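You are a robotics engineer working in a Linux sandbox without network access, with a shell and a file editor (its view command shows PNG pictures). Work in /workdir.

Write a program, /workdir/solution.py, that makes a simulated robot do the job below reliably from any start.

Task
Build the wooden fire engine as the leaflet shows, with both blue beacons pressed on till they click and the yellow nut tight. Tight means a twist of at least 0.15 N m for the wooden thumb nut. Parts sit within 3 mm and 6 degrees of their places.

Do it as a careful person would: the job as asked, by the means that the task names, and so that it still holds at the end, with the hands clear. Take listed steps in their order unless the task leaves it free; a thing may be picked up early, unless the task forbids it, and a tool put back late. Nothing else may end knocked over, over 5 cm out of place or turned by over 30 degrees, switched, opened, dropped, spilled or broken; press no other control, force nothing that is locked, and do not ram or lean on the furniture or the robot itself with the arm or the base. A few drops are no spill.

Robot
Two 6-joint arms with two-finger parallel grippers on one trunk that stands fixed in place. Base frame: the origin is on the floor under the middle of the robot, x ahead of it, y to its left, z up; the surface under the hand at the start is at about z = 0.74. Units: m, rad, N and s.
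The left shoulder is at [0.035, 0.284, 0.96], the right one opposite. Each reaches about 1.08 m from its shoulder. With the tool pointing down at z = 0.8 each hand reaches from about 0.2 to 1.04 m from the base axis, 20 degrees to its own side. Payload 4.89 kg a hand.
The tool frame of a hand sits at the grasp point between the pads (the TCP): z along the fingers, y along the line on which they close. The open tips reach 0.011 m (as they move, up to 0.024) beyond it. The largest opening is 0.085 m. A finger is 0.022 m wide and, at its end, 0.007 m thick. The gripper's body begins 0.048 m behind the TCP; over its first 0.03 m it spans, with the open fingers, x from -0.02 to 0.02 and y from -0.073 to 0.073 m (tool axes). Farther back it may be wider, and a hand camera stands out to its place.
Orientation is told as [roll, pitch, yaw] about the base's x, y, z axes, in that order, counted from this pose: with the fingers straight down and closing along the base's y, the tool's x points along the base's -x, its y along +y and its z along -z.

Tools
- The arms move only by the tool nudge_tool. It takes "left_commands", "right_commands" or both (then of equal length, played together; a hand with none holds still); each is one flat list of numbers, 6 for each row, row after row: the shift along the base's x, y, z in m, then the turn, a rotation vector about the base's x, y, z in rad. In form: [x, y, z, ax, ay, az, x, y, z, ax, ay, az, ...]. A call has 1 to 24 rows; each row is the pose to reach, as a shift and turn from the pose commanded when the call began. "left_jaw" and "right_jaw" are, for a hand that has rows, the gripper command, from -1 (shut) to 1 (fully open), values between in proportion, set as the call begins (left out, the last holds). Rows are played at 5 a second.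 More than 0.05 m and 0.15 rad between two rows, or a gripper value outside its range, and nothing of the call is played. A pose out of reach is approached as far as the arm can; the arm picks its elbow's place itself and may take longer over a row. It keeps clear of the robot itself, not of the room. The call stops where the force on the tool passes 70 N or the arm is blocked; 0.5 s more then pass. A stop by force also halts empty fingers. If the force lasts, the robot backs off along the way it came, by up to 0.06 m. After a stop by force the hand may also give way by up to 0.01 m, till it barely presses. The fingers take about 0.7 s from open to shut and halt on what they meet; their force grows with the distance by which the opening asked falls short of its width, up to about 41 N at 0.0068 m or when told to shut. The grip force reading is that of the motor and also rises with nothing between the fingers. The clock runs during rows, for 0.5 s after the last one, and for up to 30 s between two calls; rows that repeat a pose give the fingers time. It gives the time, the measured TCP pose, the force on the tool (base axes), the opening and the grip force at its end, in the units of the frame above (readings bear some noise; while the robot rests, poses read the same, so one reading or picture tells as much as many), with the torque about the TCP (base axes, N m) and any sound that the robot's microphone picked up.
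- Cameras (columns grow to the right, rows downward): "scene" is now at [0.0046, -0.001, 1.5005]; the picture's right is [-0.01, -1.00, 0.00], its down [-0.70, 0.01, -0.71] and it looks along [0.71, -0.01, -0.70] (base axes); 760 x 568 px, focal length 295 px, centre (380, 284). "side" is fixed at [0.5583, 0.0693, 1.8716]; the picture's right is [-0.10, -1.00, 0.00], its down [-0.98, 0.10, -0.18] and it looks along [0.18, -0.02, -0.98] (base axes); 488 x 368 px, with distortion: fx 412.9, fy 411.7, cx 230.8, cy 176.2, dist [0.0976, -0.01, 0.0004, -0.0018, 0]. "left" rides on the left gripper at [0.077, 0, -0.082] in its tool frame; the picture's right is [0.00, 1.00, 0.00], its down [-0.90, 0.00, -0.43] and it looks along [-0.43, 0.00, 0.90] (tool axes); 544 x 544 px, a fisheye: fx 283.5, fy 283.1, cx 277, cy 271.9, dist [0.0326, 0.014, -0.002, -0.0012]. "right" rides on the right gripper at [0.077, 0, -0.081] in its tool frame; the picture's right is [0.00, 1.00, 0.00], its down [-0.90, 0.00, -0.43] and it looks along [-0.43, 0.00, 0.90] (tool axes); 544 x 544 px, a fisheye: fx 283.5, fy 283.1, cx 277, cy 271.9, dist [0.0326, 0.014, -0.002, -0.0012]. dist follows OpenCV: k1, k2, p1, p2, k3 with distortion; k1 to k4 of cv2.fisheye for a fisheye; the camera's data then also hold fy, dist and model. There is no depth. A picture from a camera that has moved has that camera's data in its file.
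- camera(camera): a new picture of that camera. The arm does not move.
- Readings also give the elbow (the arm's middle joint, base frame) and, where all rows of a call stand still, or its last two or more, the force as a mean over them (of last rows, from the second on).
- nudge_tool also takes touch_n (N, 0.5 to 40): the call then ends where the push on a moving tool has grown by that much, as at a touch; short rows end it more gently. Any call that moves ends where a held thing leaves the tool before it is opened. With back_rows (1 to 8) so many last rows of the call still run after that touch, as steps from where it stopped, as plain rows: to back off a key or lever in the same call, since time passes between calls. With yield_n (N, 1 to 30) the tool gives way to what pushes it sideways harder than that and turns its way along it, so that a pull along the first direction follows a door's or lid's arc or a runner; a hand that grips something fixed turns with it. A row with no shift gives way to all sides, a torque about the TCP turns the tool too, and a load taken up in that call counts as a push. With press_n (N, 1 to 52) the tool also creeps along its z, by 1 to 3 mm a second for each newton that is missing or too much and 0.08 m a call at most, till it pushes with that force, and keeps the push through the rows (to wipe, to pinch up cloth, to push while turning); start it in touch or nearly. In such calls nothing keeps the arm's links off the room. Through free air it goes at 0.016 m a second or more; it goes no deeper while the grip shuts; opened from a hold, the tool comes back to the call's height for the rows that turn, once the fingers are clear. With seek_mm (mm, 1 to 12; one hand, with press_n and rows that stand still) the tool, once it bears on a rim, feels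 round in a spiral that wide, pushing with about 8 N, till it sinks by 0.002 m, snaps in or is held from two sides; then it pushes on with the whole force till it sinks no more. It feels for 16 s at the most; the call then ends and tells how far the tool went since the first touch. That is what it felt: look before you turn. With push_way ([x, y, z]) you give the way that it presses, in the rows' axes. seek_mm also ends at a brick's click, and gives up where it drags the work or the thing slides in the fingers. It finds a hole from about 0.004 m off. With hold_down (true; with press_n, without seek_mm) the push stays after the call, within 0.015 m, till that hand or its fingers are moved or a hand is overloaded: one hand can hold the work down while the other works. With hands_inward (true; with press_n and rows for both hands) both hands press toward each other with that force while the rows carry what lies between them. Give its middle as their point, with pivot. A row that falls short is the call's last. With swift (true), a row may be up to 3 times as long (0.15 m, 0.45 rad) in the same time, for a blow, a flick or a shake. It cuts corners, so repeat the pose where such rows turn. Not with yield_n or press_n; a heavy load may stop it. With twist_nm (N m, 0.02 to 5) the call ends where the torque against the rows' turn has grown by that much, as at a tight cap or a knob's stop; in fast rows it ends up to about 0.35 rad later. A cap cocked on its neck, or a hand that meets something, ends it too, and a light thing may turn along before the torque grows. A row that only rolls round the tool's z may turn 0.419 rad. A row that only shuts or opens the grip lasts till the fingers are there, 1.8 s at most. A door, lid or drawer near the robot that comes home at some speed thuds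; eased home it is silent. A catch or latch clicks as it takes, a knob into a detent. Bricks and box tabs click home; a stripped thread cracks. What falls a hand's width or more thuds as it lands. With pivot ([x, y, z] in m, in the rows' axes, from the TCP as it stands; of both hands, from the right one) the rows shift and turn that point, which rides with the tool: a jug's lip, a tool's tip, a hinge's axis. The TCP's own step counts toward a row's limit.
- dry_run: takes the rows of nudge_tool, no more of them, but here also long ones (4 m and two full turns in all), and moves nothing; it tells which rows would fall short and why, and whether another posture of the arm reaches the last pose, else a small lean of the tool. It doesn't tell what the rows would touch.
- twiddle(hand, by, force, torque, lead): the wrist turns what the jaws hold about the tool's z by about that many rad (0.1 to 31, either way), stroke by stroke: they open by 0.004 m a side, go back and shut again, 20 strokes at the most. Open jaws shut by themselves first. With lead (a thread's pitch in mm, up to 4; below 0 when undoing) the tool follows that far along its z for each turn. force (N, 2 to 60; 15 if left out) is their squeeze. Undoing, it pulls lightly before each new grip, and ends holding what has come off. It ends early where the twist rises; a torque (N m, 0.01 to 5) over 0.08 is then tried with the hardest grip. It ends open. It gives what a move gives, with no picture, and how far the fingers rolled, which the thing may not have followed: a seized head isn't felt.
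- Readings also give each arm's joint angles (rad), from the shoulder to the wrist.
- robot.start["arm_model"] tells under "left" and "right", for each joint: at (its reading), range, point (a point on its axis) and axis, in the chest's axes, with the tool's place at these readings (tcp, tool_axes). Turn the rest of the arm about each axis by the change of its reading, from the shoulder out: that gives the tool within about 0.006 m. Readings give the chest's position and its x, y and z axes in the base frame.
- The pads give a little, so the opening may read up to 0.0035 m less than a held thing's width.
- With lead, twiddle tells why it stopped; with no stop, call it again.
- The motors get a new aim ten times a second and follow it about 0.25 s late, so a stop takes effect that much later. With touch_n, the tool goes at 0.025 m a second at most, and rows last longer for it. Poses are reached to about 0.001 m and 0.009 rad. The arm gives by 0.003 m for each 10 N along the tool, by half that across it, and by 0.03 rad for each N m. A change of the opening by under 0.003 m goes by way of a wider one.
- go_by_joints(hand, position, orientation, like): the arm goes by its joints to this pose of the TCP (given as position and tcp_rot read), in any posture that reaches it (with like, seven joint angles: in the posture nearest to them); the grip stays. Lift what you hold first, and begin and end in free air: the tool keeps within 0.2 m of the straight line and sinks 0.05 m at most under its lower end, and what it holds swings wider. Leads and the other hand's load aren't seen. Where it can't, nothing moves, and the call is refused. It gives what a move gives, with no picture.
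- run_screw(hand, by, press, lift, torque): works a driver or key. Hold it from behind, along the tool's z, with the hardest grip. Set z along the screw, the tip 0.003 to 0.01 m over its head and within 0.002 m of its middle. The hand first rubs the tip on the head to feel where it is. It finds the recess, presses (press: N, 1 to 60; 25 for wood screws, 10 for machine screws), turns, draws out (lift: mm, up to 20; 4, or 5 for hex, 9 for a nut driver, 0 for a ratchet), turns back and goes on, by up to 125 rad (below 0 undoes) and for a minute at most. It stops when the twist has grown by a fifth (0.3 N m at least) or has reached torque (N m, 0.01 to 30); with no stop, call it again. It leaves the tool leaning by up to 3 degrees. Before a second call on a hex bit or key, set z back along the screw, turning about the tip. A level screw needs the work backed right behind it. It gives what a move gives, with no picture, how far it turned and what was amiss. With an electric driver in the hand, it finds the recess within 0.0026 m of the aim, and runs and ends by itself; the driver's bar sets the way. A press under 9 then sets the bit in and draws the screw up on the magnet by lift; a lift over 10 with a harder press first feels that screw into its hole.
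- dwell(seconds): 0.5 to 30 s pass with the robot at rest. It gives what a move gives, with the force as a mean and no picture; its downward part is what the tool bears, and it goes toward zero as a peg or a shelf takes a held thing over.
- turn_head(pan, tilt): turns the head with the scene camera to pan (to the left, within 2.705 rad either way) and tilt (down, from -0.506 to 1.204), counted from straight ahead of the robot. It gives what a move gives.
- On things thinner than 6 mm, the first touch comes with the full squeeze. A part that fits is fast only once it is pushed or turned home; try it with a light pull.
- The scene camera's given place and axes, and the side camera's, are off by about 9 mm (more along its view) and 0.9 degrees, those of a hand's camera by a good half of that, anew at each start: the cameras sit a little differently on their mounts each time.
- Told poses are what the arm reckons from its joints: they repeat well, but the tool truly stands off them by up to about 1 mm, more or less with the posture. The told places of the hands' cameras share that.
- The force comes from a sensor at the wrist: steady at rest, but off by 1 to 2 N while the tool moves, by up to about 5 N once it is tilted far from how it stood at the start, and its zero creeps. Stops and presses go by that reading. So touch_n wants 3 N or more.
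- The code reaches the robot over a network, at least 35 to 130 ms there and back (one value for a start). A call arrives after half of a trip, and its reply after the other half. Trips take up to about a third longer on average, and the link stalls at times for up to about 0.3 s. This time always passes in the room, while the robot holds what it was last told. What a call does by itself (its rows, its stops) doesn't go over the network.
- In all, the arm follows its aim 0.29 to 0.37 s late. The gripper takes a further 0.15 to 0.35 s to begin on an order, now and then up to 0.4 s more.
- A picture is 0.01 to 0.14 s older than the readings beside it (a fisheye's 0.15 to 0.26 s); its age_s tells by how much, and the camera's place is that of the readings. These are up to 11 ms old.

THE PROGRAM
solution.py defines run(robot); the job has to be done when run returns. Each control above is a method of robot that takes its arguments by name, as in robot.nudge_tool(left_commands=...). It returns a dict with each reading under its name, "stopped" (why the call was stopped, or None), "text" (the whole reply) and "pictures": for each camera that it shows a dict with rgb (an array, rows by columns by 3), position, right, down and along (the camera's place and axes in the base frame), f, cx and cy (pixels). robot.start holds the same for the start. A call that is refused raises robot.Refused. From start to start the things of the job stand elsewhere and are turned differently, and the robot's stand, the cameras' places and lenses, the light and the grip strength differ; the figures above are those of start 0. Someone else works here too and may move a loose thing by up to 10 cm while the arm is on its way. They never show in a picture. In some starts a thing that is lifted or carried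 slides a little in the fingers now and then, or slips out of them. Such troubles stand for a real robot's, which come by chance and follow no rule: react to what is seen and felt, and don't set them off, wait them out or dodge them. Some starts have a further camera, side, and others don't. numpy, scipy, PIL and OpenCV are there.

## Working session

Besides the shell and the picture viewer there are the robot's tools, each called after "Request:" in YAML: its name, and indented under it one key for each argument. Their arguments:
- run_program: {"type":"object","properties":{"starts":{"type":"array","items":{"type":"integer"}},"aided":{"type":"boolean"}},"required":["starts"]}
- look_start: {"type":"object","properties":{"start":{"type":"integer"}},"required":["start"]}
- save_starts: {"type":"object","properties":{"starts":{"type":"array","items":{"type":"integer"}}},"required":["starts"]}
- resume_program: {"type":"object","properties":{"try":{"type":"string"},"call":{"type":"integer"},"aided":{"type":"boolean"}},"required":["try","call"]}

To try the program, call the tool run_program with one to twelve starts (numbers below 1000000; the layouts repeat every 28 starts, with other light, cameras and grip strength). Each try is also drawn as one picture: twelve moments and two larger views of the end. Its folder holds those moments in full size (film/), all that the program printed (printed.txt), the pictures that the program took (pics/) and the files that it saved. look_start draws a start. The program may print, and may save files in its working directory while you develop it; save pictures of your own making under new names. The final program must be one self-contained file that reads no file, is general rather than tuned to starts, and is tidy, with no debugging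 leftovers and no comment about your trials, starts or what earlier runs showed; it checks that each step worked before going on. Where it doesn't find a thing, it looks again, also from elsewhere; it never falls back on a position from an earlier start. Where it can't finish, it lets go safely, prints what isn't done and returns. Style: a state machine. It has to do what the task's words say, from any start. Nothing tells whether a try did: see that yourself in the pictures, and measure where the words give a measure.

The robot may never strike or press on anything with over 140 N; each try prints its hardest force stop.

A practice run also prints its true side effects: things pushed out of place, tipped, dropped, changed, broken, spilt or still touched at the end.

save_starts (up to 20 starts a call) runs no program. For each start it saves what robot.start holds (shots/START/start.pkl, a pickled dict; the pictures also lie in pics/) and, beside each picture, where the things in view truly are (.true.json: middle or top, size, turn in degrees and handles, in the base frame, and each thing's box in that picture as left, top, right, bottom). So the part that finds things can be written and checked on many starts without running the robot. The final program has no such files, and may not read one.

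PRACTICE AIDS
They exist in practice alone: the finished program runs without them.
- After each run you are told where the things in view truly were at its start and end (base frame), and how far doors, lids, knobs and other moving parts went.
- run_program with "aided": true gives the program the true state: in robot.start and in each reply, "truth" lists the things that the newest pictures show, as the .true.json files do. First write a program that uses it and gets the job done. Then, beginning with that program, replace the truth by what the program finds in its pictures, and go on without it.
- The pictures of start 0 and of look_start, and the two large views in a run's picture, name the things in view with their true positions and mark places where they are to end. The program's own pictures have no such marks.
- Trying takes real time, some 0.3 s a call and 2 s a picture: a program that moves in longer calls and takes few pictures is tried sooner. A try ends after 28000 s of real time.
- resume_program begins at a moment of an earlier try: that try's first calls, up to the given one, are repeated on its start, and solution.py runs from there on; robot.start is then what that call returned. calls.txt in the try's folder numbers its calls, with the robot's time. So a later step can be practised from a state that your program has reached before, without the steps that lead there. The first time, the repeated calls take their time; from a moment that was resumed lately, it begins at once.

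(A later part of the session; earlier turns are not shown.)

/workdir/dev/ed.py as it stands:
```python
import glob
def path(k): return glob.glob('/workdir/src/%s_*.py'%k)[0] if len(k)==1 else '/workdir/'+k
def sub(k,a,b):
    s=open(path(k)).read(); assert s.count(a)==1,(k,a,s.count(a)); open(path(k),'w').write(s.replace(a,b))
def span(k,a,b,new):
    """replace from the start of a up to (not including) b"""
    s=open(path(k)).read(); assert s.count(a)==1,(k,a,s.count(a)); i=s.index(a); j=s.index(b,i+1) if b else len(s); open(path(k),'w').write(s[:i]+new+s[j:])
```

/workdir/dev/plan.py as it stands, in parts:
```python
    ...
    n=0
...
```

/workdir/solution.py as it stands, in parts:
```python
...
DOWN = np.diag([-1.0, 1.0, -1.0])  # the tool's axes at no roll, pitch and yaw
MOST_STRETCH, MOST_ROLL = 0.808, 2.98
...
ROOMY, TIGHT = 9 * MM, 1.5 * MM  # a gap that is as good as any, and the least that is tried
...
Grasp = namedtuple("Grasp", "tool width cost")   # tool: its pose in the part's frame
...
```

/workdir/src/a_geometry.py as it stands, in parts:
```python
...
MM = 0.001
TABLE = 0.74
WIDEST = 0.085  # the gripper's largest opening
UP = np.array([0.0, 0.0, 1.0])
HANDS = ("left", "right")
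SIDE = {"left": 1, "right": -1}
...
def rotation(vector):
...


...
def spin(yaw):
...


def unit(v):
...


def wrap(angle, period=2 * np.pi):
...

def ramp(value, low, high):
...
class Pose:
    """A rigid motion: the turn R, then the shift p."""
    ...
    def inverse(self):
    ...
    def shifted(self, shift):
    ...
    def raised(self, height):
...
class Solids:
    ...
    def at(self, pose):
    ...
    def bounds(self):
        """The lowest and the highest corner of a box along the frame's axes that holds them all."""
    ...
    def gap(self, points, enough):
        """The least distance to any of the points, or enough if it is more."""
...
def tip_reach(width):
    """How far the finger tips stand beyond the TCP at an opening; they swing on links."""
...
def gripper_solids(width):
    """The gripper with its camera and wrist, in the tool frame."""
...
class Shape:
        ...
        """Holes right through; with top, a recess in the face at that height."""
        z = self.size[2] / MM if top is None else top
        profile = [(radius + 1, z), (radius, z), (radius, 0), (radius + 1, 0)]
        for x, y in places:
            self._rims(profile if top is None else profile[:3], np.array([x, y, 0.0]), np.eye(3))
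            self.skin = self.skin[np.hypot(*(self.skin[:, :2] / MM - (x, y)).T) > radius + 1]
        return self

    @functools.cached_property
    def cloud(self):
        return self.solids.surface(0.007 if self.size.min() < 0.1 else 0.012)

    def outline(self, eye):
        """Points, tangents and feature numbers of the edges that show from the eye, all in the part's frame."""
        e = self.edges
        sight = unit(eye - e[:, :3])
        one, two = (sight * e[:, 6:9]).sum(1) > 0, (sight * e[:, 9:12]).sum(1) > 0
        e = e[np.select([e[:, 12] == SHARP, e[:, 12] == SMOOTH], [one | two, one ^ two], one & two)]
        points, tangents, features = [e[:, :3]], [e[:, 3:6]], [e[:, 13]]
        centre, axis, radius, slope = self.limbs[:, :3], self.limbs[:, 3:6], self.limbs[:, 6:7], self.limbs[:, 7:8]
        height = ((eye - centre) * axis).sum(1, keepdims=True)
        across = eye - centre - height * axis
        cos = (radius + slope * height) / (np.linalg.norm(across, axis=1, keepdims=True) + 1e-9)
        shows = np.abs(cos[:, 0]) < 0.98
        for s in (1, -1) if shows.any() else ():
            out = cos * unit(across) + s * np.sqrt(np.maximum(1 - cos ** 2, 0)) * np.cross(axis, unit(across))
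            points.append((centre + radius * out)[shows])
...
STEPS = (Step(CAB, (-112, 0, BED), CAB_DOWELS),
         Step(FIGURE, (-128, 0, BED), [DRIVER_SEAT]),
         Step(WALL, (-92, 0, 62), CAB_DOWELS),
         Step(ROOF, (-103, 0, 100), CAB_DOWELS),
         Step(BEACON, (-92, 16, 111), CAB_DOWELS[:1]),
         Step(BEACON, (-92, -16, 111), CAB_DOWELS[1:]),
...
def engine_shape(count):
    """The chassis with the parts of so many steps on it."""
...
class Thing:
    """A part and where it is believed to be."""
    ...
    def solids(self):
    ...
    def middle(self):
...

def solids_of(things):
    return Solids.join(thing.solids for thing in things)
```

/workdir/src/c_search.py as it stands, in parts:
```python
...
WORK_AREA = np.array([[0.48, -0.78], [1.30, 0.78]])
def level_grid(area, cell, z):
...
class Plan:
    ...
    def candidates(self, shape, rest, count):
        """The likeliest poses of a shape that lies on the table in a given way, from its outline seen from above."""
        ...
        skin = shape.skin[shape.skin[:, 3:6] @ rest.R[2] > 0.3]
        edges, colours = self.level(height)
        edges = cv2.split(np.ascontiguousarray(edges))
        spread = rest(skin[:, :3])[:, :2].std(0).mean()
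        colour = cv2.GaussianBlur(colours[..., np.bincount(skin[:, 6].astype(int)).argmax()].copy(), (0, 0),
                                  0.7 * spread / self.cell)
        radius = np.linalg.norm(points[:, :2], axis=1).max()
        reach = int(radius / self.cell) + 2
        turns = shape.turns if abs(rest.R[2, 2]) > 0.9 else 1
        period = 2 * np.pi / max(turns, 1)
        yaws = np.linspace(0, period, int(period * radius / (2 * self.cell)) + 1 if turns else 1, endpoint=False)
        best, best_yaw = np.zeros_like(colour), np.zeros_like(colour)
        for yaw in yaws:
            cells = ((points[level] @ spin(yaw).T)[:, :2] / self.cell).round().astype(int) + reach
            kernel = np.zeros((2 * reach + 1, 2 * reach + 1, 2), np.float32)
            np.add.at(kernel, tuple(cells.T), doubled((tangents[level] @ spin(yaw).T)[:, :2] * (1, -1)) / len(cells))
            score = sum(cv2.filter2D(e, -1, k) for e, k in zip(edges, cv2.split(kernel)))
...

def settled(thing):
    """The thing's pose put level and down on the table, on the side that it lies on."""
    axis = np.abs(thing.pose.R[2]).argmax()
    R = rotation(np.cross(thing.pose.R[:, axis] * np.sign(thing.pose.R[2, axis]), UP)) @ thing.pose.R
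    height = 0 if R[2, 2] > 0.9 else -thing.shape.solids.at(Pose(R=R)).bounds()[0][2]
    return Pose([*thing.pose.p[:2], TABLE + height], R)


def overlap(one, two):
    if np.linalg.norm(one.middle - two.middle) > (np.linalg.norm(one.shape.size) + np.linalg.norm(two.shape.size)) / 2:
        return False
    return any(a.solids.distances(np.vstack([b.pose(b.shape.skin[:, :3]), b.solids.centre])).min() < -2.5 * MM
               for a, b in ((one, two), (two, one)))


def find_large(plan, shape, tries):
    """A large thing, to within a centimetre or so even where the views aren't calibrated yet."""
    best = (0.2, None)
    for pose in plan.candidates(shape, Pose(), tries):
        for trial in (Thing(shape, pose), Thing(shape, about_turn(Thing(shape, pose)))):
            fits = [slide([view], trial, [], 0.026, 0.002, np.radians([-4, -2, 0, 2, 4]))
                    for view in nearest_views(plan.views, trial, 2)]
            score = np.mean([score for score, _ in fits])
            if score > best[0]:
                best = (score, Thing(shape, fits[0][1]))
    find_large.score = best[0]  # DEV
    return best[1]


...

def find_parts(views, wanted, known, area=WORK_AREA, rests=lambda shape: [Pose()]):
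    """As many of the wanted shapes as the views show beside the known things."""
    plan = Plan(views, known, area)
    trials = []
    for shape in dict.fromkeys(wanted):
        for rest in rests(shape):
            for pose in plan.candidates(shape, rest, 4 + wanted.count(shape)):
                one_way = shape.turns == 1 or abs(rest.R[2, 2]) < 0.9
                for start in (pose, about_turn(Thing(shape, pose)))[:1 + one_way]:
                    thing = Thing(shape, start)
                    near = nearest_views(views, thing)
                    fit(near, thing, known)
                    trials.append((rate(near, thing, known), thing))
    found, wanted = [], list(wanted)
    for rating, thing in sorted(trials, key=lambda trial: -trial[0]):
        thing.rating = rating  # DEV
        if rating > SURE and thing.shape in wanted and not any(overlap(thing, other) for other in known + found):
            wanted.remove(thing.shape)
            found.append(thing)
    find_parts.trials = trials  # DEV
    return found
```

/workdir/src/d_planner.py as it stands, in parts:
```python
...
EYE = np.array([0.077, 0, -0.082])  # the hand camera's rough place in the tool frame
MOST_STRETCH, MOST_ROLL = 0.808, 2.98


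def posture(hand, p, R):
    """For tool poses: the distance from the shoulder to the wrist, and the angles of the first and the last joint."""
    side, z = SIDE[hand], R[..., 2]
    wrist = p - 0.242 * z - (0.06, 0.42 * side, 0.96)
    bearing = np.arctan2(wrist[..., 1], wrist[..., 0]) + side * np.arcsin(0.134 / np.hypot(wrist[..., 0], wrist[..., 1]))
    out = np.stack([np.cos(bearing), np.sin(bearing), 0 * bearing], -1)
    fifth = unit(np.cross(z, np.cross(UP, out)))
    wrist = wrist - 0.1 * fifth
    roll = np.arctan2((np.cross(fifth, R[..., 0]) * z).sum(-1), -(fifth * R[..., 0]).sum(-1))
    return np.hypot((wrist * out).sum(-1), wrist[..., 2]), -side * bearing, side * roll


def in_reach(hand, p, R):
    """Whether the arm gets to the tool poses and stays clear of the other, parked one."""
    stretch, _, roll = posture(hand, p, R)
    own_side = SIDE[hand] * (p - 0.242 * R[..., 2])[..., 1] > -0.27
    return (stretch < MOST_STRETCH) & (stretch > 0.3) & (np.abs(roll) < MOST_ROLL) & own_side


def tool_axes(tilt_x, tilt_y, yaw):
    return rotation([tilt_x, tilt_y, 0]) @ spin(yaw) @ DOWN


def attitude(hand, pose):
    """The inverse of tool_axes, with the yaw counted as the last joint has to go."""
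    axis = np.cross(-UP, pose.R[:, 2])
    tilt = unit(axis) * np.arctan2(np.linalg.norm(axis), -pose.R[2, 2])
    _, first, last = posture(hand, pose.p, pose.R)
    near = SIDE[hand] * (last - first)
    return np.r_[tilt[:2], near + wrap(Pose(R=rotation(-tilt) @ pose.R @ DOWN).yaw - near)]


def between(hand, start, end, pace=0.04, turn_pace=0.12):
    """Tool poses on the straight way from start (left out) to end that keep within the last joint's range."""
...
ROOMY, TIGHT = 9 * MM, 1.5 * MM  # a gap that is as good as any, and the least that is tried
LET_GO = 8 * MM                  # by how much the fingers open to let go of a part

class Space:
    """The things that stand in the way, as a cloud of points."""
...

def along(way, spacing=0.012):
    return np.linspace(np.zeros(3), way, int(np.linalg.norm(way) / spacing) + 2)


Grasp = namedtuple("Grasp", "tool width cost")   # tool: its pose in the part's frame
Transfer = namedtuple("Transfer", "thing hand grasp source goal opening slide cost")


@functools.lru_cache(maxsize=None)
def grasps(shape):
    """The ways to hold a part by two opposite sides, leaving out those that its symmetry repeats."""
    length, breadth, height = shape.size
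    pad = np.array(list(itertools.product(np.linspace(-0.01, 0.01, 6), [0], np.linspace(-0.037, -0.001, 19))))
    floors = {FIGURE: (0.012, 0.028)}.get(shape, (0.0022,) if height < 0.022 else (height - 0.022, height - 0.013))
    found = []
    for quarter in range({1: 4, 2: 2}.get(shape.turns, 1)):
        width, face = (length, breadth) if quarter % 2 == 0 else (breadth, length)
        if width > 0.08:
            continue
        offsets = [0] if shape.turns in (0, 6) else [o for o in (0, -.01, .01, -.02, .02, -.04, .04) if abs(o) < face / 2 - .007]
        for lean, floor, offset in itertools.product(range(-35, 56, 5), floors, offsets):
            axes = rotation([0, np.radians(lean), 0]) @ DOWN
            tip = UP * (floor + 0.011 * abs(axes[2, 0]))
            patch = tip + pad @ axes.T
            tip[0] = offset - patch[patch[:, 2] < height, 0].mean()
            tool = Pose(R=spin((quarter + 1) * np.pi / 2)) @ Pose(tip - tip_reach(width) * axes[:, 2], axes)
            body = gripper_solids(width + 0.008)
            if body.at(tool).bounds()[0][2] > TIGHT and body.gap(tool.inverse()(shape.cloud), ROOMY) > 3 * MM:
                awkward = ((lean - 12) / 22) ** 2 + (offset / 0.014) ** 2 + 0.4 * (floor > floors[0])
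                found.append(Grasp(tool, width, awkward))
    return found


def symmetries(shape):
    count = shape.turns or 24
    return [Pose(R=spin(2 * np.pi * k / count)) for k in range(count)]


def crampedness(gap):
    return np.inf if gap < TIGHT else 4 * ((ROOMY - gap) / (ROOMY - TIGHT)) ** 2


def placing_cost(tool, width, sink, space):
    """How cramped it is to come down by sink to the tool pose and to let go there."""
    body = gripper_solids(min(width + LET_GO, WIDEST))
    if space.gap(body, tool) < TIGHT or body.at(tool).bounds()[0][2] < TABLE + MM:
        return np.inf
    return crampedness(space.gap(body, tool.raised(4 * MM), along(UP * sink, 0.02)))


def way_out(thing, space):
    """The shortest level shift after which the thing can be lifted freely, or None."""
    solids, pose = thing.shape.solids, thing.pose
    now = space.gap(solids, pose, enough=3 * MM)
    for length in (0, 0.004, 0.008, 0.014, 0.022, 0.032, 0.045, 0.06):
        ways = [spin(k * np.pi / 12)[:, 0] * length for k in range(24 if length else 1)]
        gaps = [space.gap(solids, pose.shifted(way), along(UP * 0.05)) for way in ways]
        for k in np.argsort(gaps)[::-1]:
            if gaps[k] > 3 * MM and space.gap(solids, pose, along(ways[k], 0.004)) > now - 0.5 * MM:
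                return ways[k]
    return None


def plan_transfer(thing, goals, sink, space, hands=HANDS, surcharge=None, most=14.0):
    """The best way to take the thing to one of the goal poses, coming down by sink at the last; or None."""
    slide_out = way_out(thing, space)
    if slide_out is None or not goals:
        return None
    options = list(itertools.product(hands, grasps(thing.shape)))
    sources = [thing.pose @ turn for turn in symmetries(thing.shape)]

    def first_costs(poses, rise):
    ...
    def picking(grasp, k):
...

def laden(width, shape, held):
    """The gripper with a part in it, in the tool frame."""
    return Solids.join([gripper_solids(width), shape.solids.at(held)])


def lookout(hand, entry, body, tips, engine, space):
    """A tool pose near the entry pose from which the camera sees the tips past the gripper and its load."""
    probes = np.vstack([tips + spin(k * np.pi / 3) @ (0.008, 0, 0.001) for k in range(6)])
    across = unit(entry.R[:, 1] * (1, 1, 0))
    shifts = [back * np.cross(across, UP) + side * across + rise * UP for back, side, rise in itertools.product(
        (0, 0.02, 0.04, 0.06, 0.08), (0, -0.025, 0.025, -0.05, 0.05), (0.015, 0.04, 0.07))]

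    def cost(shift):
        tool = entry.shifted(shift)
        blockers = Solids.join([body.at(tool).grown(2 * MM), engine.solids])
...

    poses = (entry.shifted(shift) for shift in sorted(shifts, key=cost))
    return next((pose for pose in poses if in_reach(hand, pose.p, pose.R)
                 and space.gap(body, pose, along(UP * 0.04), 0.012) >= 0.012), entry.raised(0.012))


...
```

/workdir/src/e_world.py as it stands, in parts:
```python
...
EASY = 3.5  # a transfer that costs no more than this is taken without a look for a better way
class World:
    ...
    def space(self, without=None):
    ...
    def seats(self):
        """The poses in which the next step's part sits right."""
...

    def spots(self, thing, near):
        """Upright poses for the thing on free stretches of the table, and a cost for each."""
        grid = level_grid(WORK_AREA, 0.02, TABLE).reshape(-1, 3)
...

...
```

View /workdir/dev/m.png

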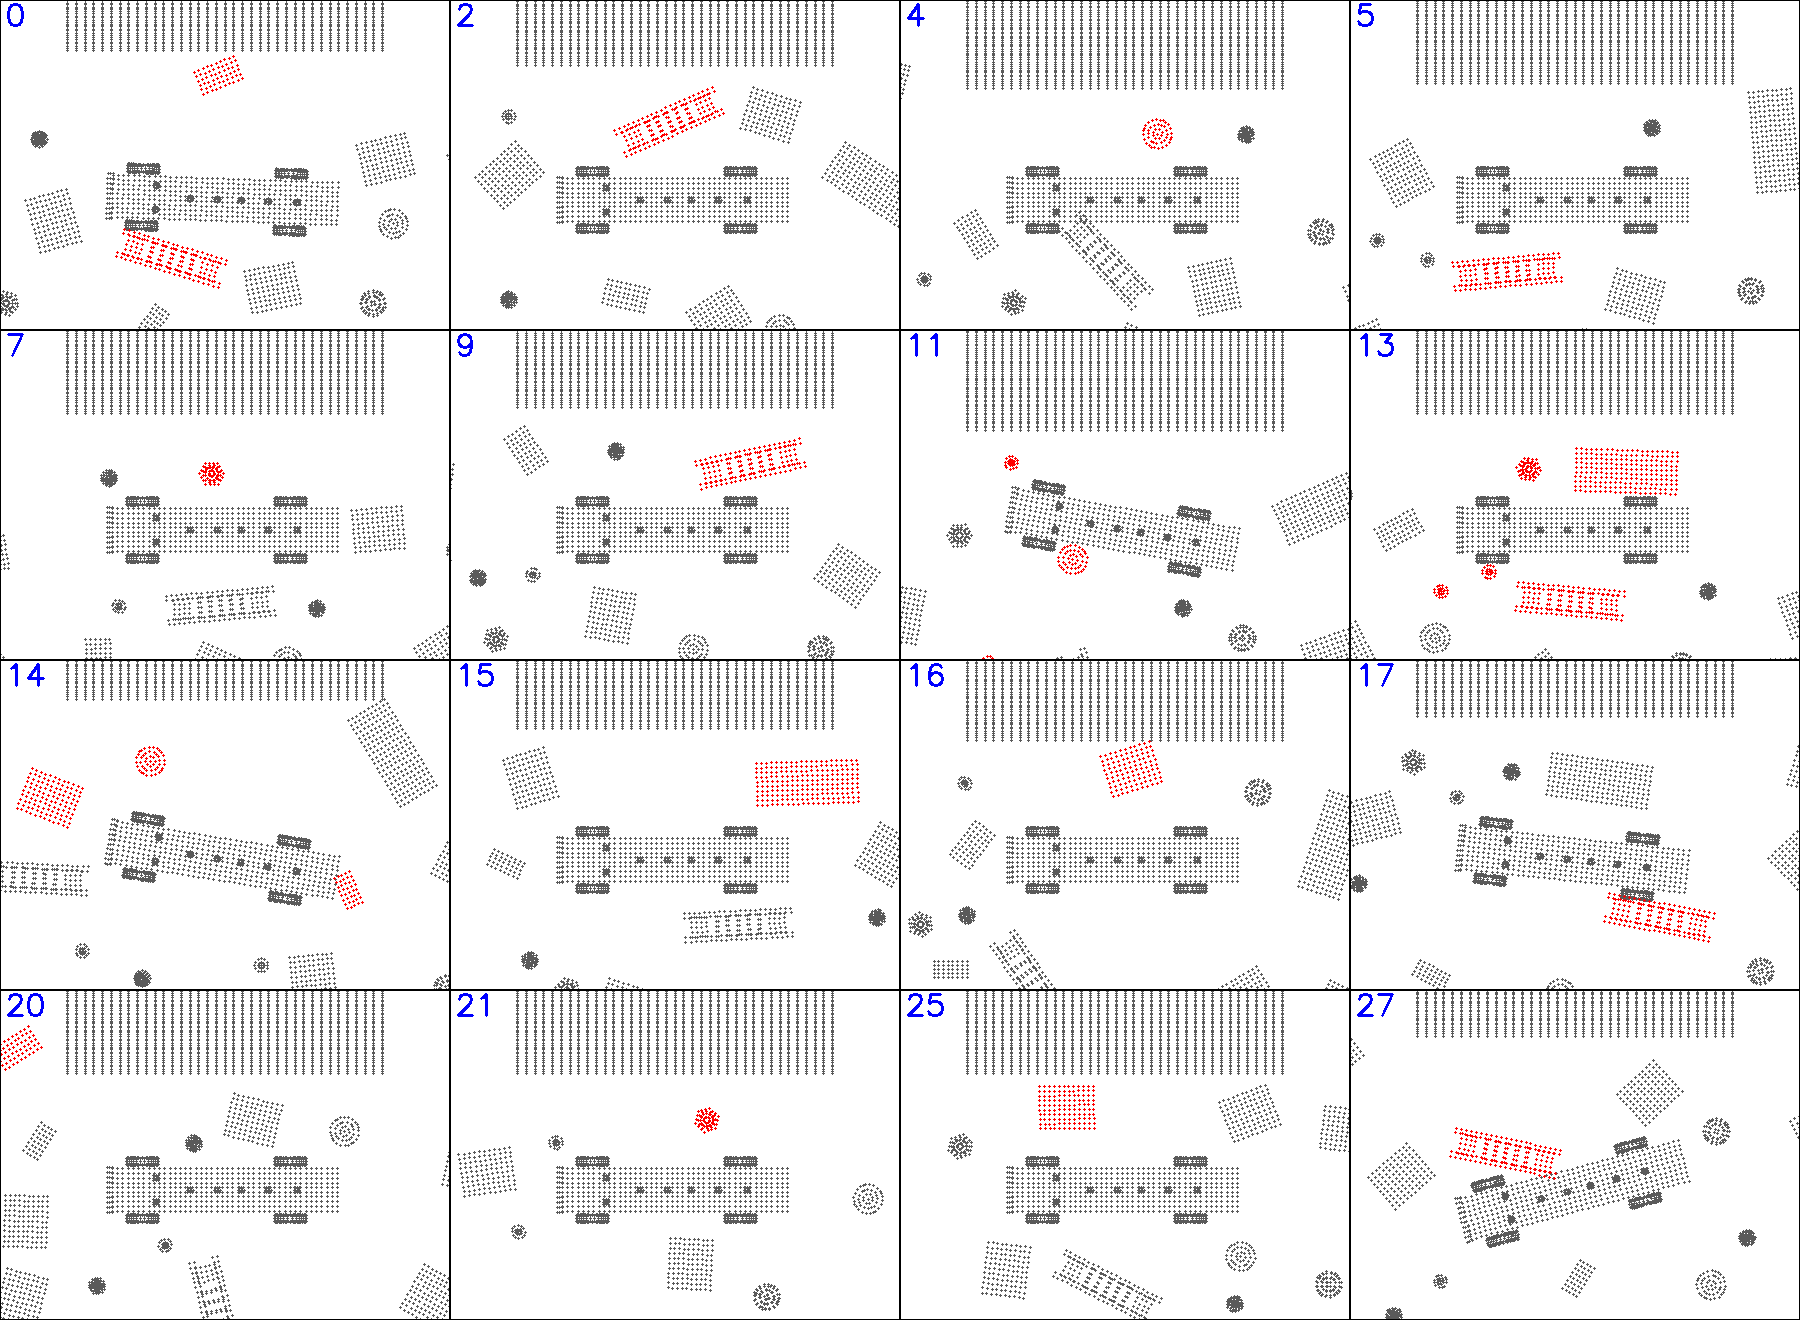

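```bash
cd /workdir/dev && python - <<'E'
from ed import *
span('d','def posture(','def in_reach(','''def shoulder(hand):
    return np.array([0.06, 0.42 * SIDE[hand], 0.96])


def wrist_axes(hand, p, R):
    """For tool poses: where the last two joints meet, the level way in which the arm reaches out, and the
    fifth joint's axis."""
    wrist = p - 0.242 * R[..., 2]
    x, y, _ = np.moveaxis(wrist - shoulder(hand), -1, 0)
    bearing = np.arctan2(y, x) + SIDE[hand] * np.arcsin(0.134 / np.hypot(x, y))
    out = np.stack([np.cos(bearing), np.sin(bearing), 0 * bearing], -1)
    return wrist, out, unit(np.cross(R[..., 2], np.cross(UP, out)))


def posture(hand, p, R):
    """For tool poses: how far the arm is stretched, and the angles of its first and its last joint."""
    wrist, out, fifth = wrist_axes(hand, p, R)
    span = wrist - 0.1 * fifth - shoulder(hand)
    roll = np.arctan2((np.cross(fifth, R[..., 0]) * R[..., 2]).sum(-1), -(fifth * R[..., 0]).sum(-1))
    bearing = np.arctan2(out[..., 1], out[..., 0])
    return np.hypot((span * out).sum(-1), span[..., 2]), -SIDE[hand] * bearing, SIDE[hand] * roll


def arm_line(hand, tool):
    """Points along the middle of the wrist's links and of the forearm at its lowest."""
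    wrist, out, fifth = wrist_axes(hand, tool.p, tool.R)
    bend = wrist - 0.1 * fifth
    corners = [wrist - 0.012 * tool.R[:, 2], bend, bend + 0.14 * SIDE[hand] * np.cross(UP, out), shoulder(hand)]
    return np.vstack([np.linspace(a, b, count) for a, b, count in zip(corners, corners[1:], (4, 5, 20))])


''')
span('d','def tool_axes(','def attitude(','''def leant_into_reach(hand, pose):
    """The tool pose, with the wrist leant toward the shoulder as far as the arm's length asks."""
    for _ in range(40):
        if posture(hand, pose.p, pose.R)[0] < MOST_STRETCH:
            break
        pose = Pose(pose.p, rotation(0.02 * np.cross(wrist_axes(hand, pose.p, pose.R)[1], UP)) @ pose.R)
    return pose


def tool_axes(tilt_x, tilt_y, yaw):
    return rotation([tilt_x, tilt_y, 0]) @ spin(yaw) @ DOWN


''')
sub('d','0.808, 2.98','0.811, 2.98')
sub('d','''

def along(way''','''
    @functools.cached_property
    def tree(self):
        return cKDTree(self.points)

    def clears_arm(self, hand, tool):
        line = arm_line(hand, tool)
        return line[:, 2].min() > TABLE + 0.065 and np.isinf(self.tree.query(line, distance_upper_bound=0.058)[0]).all()


def along(way''')
span('d','Grasp = namedtuple','def symmetries(','''Grasp = namedtuple("Grasp", "tool width cost")  # tool: its pose in the part's frame
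Transfer = namedtuple("Transfer", "thing hand grasp source opening slide cost goal")


@functools.lru_cache(maxsize=None)
def grasps(shape, rest, exact):
    """The ways to hold a resting part by two opposite sides, leaving out those that its symmetry repeats.

    Exact ones are fit for putting it on its dowels. The others may lean more, cant and hold it by an end.
    """
    size = np.abs(rest.R) @ shape.size
    height, turns = size[2], shape.turns if rest is UPRIGHT else 1
    frame = rest.inverse() @ Pose(rest(UP * shape.size[2] / 2) * (1, 1, 0))
    pad = np.array(list(itertools.product(np.linspace(-0.01, 0.01, 6), [0], np.linspace(-0.037, -0.001, 19))))
    floors = (0.012, 0.028) if height > 0.06 else (height - 0.022, height - 0.013) if height > 0.024 else (0.0022,)
    found = []
    for quarter in range({1: 4, 2: 2}.get(turns, 1)):
        width, face = size[quarter % 2], size[1 - quarter % 2]
        flat = shape.turns in (1, 2) or rest is not UPRIGHT
        furthest = 0.005 if not flat else min(face / 2 - 0.007, 0.04) if exact else face / 2 + 0.003
        offsets = [o * MM for o in (0, 4, 10, 15, 20, 25, 30, 40, 50, 60) if o * MM <= furthest and width < 0.08]
        leans = np.radians(np.arange(-35, 56, 5) if exact else np.arange(-45, 61, 5))
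        cants = np.radians([0] if exact else [0, -4, 4, -8, 8, -14, 14])
        for lean, cant, floor in itertools.product(leans, cants, floors):
            axes = rotation([cant, 0, 0]) @ rotation([0, lean, 0]) @ DOWN
            skew = abs(np.sin(cant)) * (width / 2 + 0.003)
            if floor + 2 * skew > height - 0.003:
                continue
            tip = UP * (floor + skew + 0.011 * abs(axes[2, 0]))
            patch = tip + pad @ axes.T
            centre = patch[patch[:, 2] < height].mean(0) * (1, 1, 0)
            for offset in {sign * o for o in offsets for sign in (1, -1)}:
                tool = Pose(tip - centre + (offset, 0, 0) - tip_reach(width) * axes[:, 2], axes)
                cost = (((lean - 0.2) / 0.4) ** 2 + (offset / (0.014 if flat else 0.006)) ** 2 if exact else
                        ((lean - 0.2) / 0.7) ** 2 + (offset / face * 2.6) ** 2 + 5 * skew / height)
                found.append(Grasp(frame @ Pose(R=spin((quarter + 1) * np.pi / 2)) @ tool, width,
                                   cost + 0.4 * (floor > floors[0])))
    return found


''')
span('d','def placing_cost(','def way_out(','''def strain(hand, p, R, rise):
    """A cost for tool poses near the arm's limits, which is infinite where they, or the way up, are beyond them."""
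    stretch, _, roll = posture(hand, p + UP * rise, R)
    good = (np.abs(R[..., 2, 1]) < 0.3) & (R[..., 2, 2] < -0.45) & in_reach(hand, p, R) & in_reach(hand, p + UP * rise, R)
    return np.where(good, ramp(stretch, 0.79, 0.81) + 2 * ramp(np.abs(roll), 2.85, 3.0), np.inf)


def strains(hand, poses, tools, rise):
    """The strain for each grasp's tool pose (rows) at each pose of the part (columns)."""
    R = np.array([pose.R for pose in poses])
    p = np.array([pose.p for pose in poses]) + np.einsum("nij,gj->gni", R, [tool.p for tool in tools])
    return strain(hand, p, np.einsum("nij,gjk->gnik", R, [tool.R for tool in tools]), rise)


def best_goal(hand, grasp, goals, costs, sink, space, most=MOST_COST):
    """The cost and the pose of the best goal for a part so held, which comes down by sink at the last."""
    best, body = (most, None), gripper_solids(min(grasp.width + LET_GO, WIDEST))
    for k in np.argsort(costs):
        if costs[k] >= best[0]:
            break
        tool = goals[k] @ grasp.tool
        if space.gap(body, tool) > TIGHT and body.at(tool).bounds()[0][2] > TABLE and space.clears_arm(hand, tool):
            cost = costs[k] + crampedness(space.gap(body, tool.raised(4 * MM), along(UP * sink, 0.02)))
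            best = (cost, goals[k]) if cost < best[0] else best
    return best


''')
sub('d','''LET_GO = 8 * MM  ''','''MOST_COST = 14.0                 # the most awkward transfer that is tried
LET_GO = 8 * MM  ''')
span('d','def plan_transfer(','def laden(','''def picking(hand, grasp, source, shape, slide_out, space):
    """How cramped it is to pick a part up from the source pose, and the best opening to come down with."""
    tool, shut = source @ grasp.tool, gripper_solids(grasp.width)
    best = (np.inf, 0)
    if (space.gap(shut, tool) < TIGHT or shut.at(tool).bounds()[0][2] < TABLE + MM or not space.clears_arm(hand, tool)
            or gripper_solids(grasp.width + LET_GO).gap(grasp.tool.inverse()(shape.cloud), ROOMY) < 2 * MM):
        return best
    least = space.gap(shut, tool, np.vstack([along(slide_out), slide_out + along(UP * 0.04)]))
    for spare, cost in ((0.016, 0), (0.011, 0.2), (0.007, 0.7)):
        opening = min(grasp.width + spare, WIDEST)
        body = gripper_solids(opening)
        if cost + crampedness(least) < best[0] and body.at(tool).bounds()[0][2] > TABLE + MM:
            best = min(best, (cost + crampedness(min(space.gap(body, tool, along(UP * 0.04, 0.02)), least)), opening))
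    return best


def plan_transfer(thing, space, goals=None, sink=0.03, exact=False, surcharge=0.0):
    """The best way to take the thing to one of the goal poses, or without goals just to pick it up; or None."""
    slide_out, rest = way_out(thing, space), rest_of(thing)
    if slide_out is None or goals == [] or (exact and rest is not UPRIGHT):
        return None
    options = grasps(thing.shape, rest, exact)
    tools = [grasp.tool for grasp in options]
    sources = [thing.pose @ turn for turn in symmetries(thing.shape)] if rest is UPRIGHT else [thing.pose]
    pick = np.array([strains(hand, sources, tools, 0.035) for hand in HANDS]) + [[grasp.cost] for grasp in options]
    place = np.array([strains(hand, goals, tools, sink + 0.01) for hand in HANDS]) + surcharge if goals else 0
    least = pick + (place.min(2, keepdims=True) if goals else 0)
    best = Transfer(*[None] * 6, MOST_COST, None)
    for h, g, k in zip(*np.unravel_index(np.argsort(least, axis=None), least.shape)):
        if least[h, g, k] > best.cost - 0.1:
            break
        hand, grasp, goal = HANDS[h], options[g], None
        cramp, opening = picking(hand, grasp, sources[k], thing.shape, slide_out, space)
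        cost = pick[h, g, k] + cramp
        if goals and least[h, g, k] + cramp < best.cost:
            turn = np.abs(wrap(np.array([pose.yaw for pose in goals]) - sources[k].yaw))
            cost, goal = best_goal(hand, grasp, goals, cost + place[h, g] + 0.1 * turn, sink, space, best.cost)
        if cost < best.cost and (goal or not goals):
            best = Transfer(thing, hand, grasp, sources[k], opening, slide_out, cost, goal)
    return best if best.thing else None


def route(hand, start, end, body, space):
    """Tool poses that lead up from start, over everything and down to end; or None.

    body is what rides with the tool. Where turning on the spot is cramped, the way bends toward the robot.
    """
    def free(pose):
        return (body.at(pose).bounds()[0][2] > TABLE + 0.012 and space.gap(body, pose, enough=0.012) >= 0.012
                and space.clears_arm(hand, pose))

    ways = itertools.product(np.arange(0, 0.32, 0.02), (0, 0.06, 0.14))
    for rise, pull in sorted(ways, key=sum):
        z = min(start.p[2], end.p[2]) + rise
        tops = [pose.raised(max(z - pose.p[2], 0)) for pose in (start, end)]
        stops = [tops[0], *(top.shifted([-pull, 0, 0]) for top in tops if pull), tops[1]]
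        level = [pose for a, b in zip(stops, stops[1:]) for pose in between(hand, a, b, 0.02, 0.06)]
        if all(free(leant_into_reach(hand, pose)) for pose in level):
            stops = [start, *stops, end]
            poses = [pose for a, b in zip(stops, stops[1:]) for pose in between(hand, a, b)]
            stops = [start, *(leant_into_reach(hand, pose) for pose in poses)]
            return [pose for a, b in zip(stops, stops[1:]) for pose in between(hand, a, b)]
    return None


''')
sub('d','''and space.gap(body, pose, along(UP * 0.04), 0.012) >= 0.012)''','''and space.clears_arm(hand, pose)
                 and space.gap(body, pose, along(UP * 0.04), 0.013) >= 0.013)''')
sub('d','''if in_reach(hand, pose.p, pose.R)
                 and space.clears''','''if in_reach(hand, pose.p, pose.R) and space.clears''')
sub('a','''def solids_of(things):''','''UPRIGHT = Pose()


@functools.lru_cache(maxsize=None)
def rests(shape):
    """The poses in which a shape can lie on a level plane: upright, or fallen on a side."""
    quarter = np.pi / 2
    falls = [(0, quarter, 0), (quarter, 0, 0), (0, -quarter, 0)][:{1: 3, 2: 2}.get(shape.turns, 1)]
    fallen = [Pose(R=rotation(fall)) for fall in falls]
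    return [UPRIGHT] + [pose.raised(-shape.solids.at(pose).bounds()[0][2]) for pose in fallen
                        if np.abs(pose.R[2]) @ shape.size < 4 * shape.size[2]]


def rest_of(thing):
    return max(rests(thing.shape), key=lambda rest: rest.R[2] @ thing.pose.R[2])


def settled(thing):
    """The thing's pose put level and down on the table."""
    rest = rest_of(thing)
    return Pose([*thing.pose.p[:2], TABLE], spin((thing.pose @ rest.inverse()).yaw)) @ rest


def solids_of(things):''')
span('c','def settled(thing)','def overlap(','')
sub('c','area=WORK_AREA, rests=lambda shape: [Pose()]):','area=WORK_AREA, fallen=False):')
sub('c','for rest in rests(shape):','for rest in rests(shape) if fallen else [UPRIGHT]:')
sub('c','shape.turns == 1 or abs(rest.R[2, 2]) < 0.9','shape.turns == 1 or rest is not UPRIGHT')
sub('c','shape.turns if abs(rest.R[2, 2]) > 0.9 else 1','shape.turns if rest is UPRIGHT else 1')
sub('c','plan.candidates(shape, Pose(), tries)','plan.candidates(shape, UPRIGHT, tries)')
span('e','    def spots(',None,'''    def spots(self, thing):
        """Upright poses for the thing on free stretches of the table, and a cost for each. Cheapest are those
        between the robot and the engine, which both hands reach with ease."""
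        grid = level_grid(WORK_AREA, 0.02, TABLE).reshape(-1, 3)
        inside = np.array([cv2.pointPolygonTest(self.table, tuple(point[:2] / MM), True) * MM for point in grid])
        grid = grid[inside > thing.shape.size[:2].max() / 2 - 0.01]
        handy = self.engine.pose.p * (1, 0.5, 1) - (0.16, 0, 0)
        taken = cKDTree(self.space(thing).points[::3, :2])
        rim = thing.shape.edges[::len(thing.shape.edges) // 24, :3]
        count = 8 if thing.shape.turns in (1, 2) else 12
        poses, costs = [], []
        for R in (spin(self.engine.pose.yaw + 2 * np.pi * k / count) for k in range(count)):
            room = taken.query((grid[:, None] + rim @ R.T)[..., :2], distance_upper_bound=0.08)[0].min(1)
            cost = np.where(room > 0.018, 3 * ramp(room, 0.075, 0.018), np.inf) + np.linalg.norm(grid - handy, axis=1) / 0.25
            for _ in range(5):
                if cost.min(initial=np.inf) < np.inf:
                    poses.append(Pose(grid[cost.argmin()], R))
                    costs.append(cost.min())
                    cost[np.linalg.norm(grid - poses[-1].p, axis=1) < 0.08] = np.inf
        return poses, np.array(costs) - min(costs, default=0)

    def to_seat(self, thing):
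        return plan_transfer(thing, self.space(thing), self.seats(), STEPS[self.built].entries.max(), exact=True)

    def to_spot(self, thing):
        poses, costs = self.spots(thing)
        return plan_transfer(thing, self.space(thing), poses, surcharge=costs)

    def detour(self, mover, part):
        """A transfer of the mover to a free spot after which the part gets to its seat, and the cost of that way."""
        home, best = mover.pose, (np.inf, None)
        poses, costs = self.spots(mover)
        for _ in range(3 if mover is part else 1):
            job = plan_transfer(mover, self.space(mover), poses, surcharge=costs)
            if job is None:
                break
            mover.pose = job.goal
            onward = self.to_seat(part)
            further = onward.cost if onward else np.inf if mover is part else self.detour(part, part)[0] + 1
            mover.pose = home
            own = job.cost - costs[poses.index(job.goal)]
            best = min(best, (max(own, further) + 1, job), key=lambda option: option[0])
            if further < max(own, EASY - 1):
                break
            costs += [np.array_equal(pose.p, job.goal.p) + 2 * np.array_equal(pose.R, job.goal.R) for pose in poses]
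        return best

    def shut_in(self):
        """The parts that would be hard to pick up once the next step is done, and are less so now."""
        grown = Thing(engine_shape(self.built + 1), self.engine.pose)
        needed = [step.shape for step in STEPS[self.built + 1:]]
        for thing in self.loose:
            if thing.shape in needed and grown.solids.gap(thing.middle[None], 0.25) < 0.25:
                later = plan_transfer(thing, Space([grown, *self.fixtures]))
                if later is None or later.cost > EASY:
                    now = plan_transfer(thing, Space([self.engine, *self.fixtures]))
                    if now and (later is None or now.cost < later.cost - 0.5):
                        yield thing

    def next_job(self):
        """The transfer that serves the next step best, or None; and whether it ends on the engine."""
        parts = [thing for thing in self.loose if thing.shape is STEPS[self.built].shape]
        for thing in self.shut_in():
            if thing in parts and len(parts) > 1:
                parts = [thing]
            elif job := self.to_spot(thing):
                return job, False
        options = [(np.inf, None, False)] + [(job.cost, job, True) for job in map(self.to_seat, parts) if job]
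        pairs = [(part, part) for part in parts]
        pairs += [(thing, part) for part in parts for thing in self.loose
                  if thing is not part and Space([thing]).gap(part.shape.solids, part.pose, enough=0.05) < 0.05]
        for mover, part in pairs:
            if min(option[0] for option in options) > EASY:
                options.append((*self.detour(mover, part), False))
        return min(options, key=lambda option: option[0])[1:]
''')
E
export OMP_NUM_THREADS=1; (python plan.py $(seq 0 13) > /tmp/a 2>&1 &  python plan.py $(seq 14 27) > /tmp/b 2>&1; wait; cat /tmp/a /tmp/b)
```

```text
0 47s >wall:l40/1.1 wall:l10/0.1 >dder:r40/2.0S dder:r10/0.0
1 15s >roof:r20/0.7S roof:r35/1.8
2 18s dder:NONE
3 9s 
4 24s >rest:l20/0.1 rest:l10/0.2 >ring:r-20/3.0 ring:l15/0.1
5 20s >dder:r30/0.8 dder:r10/0.0
6 20s >lock:l35/1.1 lock:r40/2.9 >hter:l30/0.5 hter:r10/0.1
7 26s >nut:l10/3.3 cker:r15/0.1
8 16s tank:r40/3.3 >rest:l35/0.4 rest:l10/0.1
9 27s >dder:l25/3.7 tank:l10/0.2
10 17s lock:l5/3.2
11 93s >lock:l10/0.5 lock:r40/2.9 >roof:l-5/0.2 roof:r20/0.3 >acon:l45/2.5 acon:r10/0.3
12 13s 
13 94s >nut:l15/1.7 wall:l10/0.1 acon:l10/3.6 >oard:r25/5.7 cker:r10/0.1 >dder:l15/1.4 dder:r10/0.0
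14 48s >lock:l-15/1.0 lock:l35/2.6 >wall:l-25/0.9 wall:r15/0.1 >rest:r5/1.8S rest:r10/0.1 >ring:r30/2.7 ring:r10/0.1
15 24s 
16 16s >roof:l40/2.2 roof:l10/0.2
17 41s >dder:r10/0.9S dder:r10/0.0
18 9s >rest:l10/0.1 rest:r15/0.2
19 9s 
20 19s >wall:l44/1.1 wall:r10/0.1
21 13s 
22 12s 
23 12s 
24 14s 
25 18s >lock:l35/3.6 lock:l15/0.4
26 18s 
27 38s >dder:l15/0.9S dder:l10/0.0 >nut:l-45/2.2 nut:l15/0.2
```

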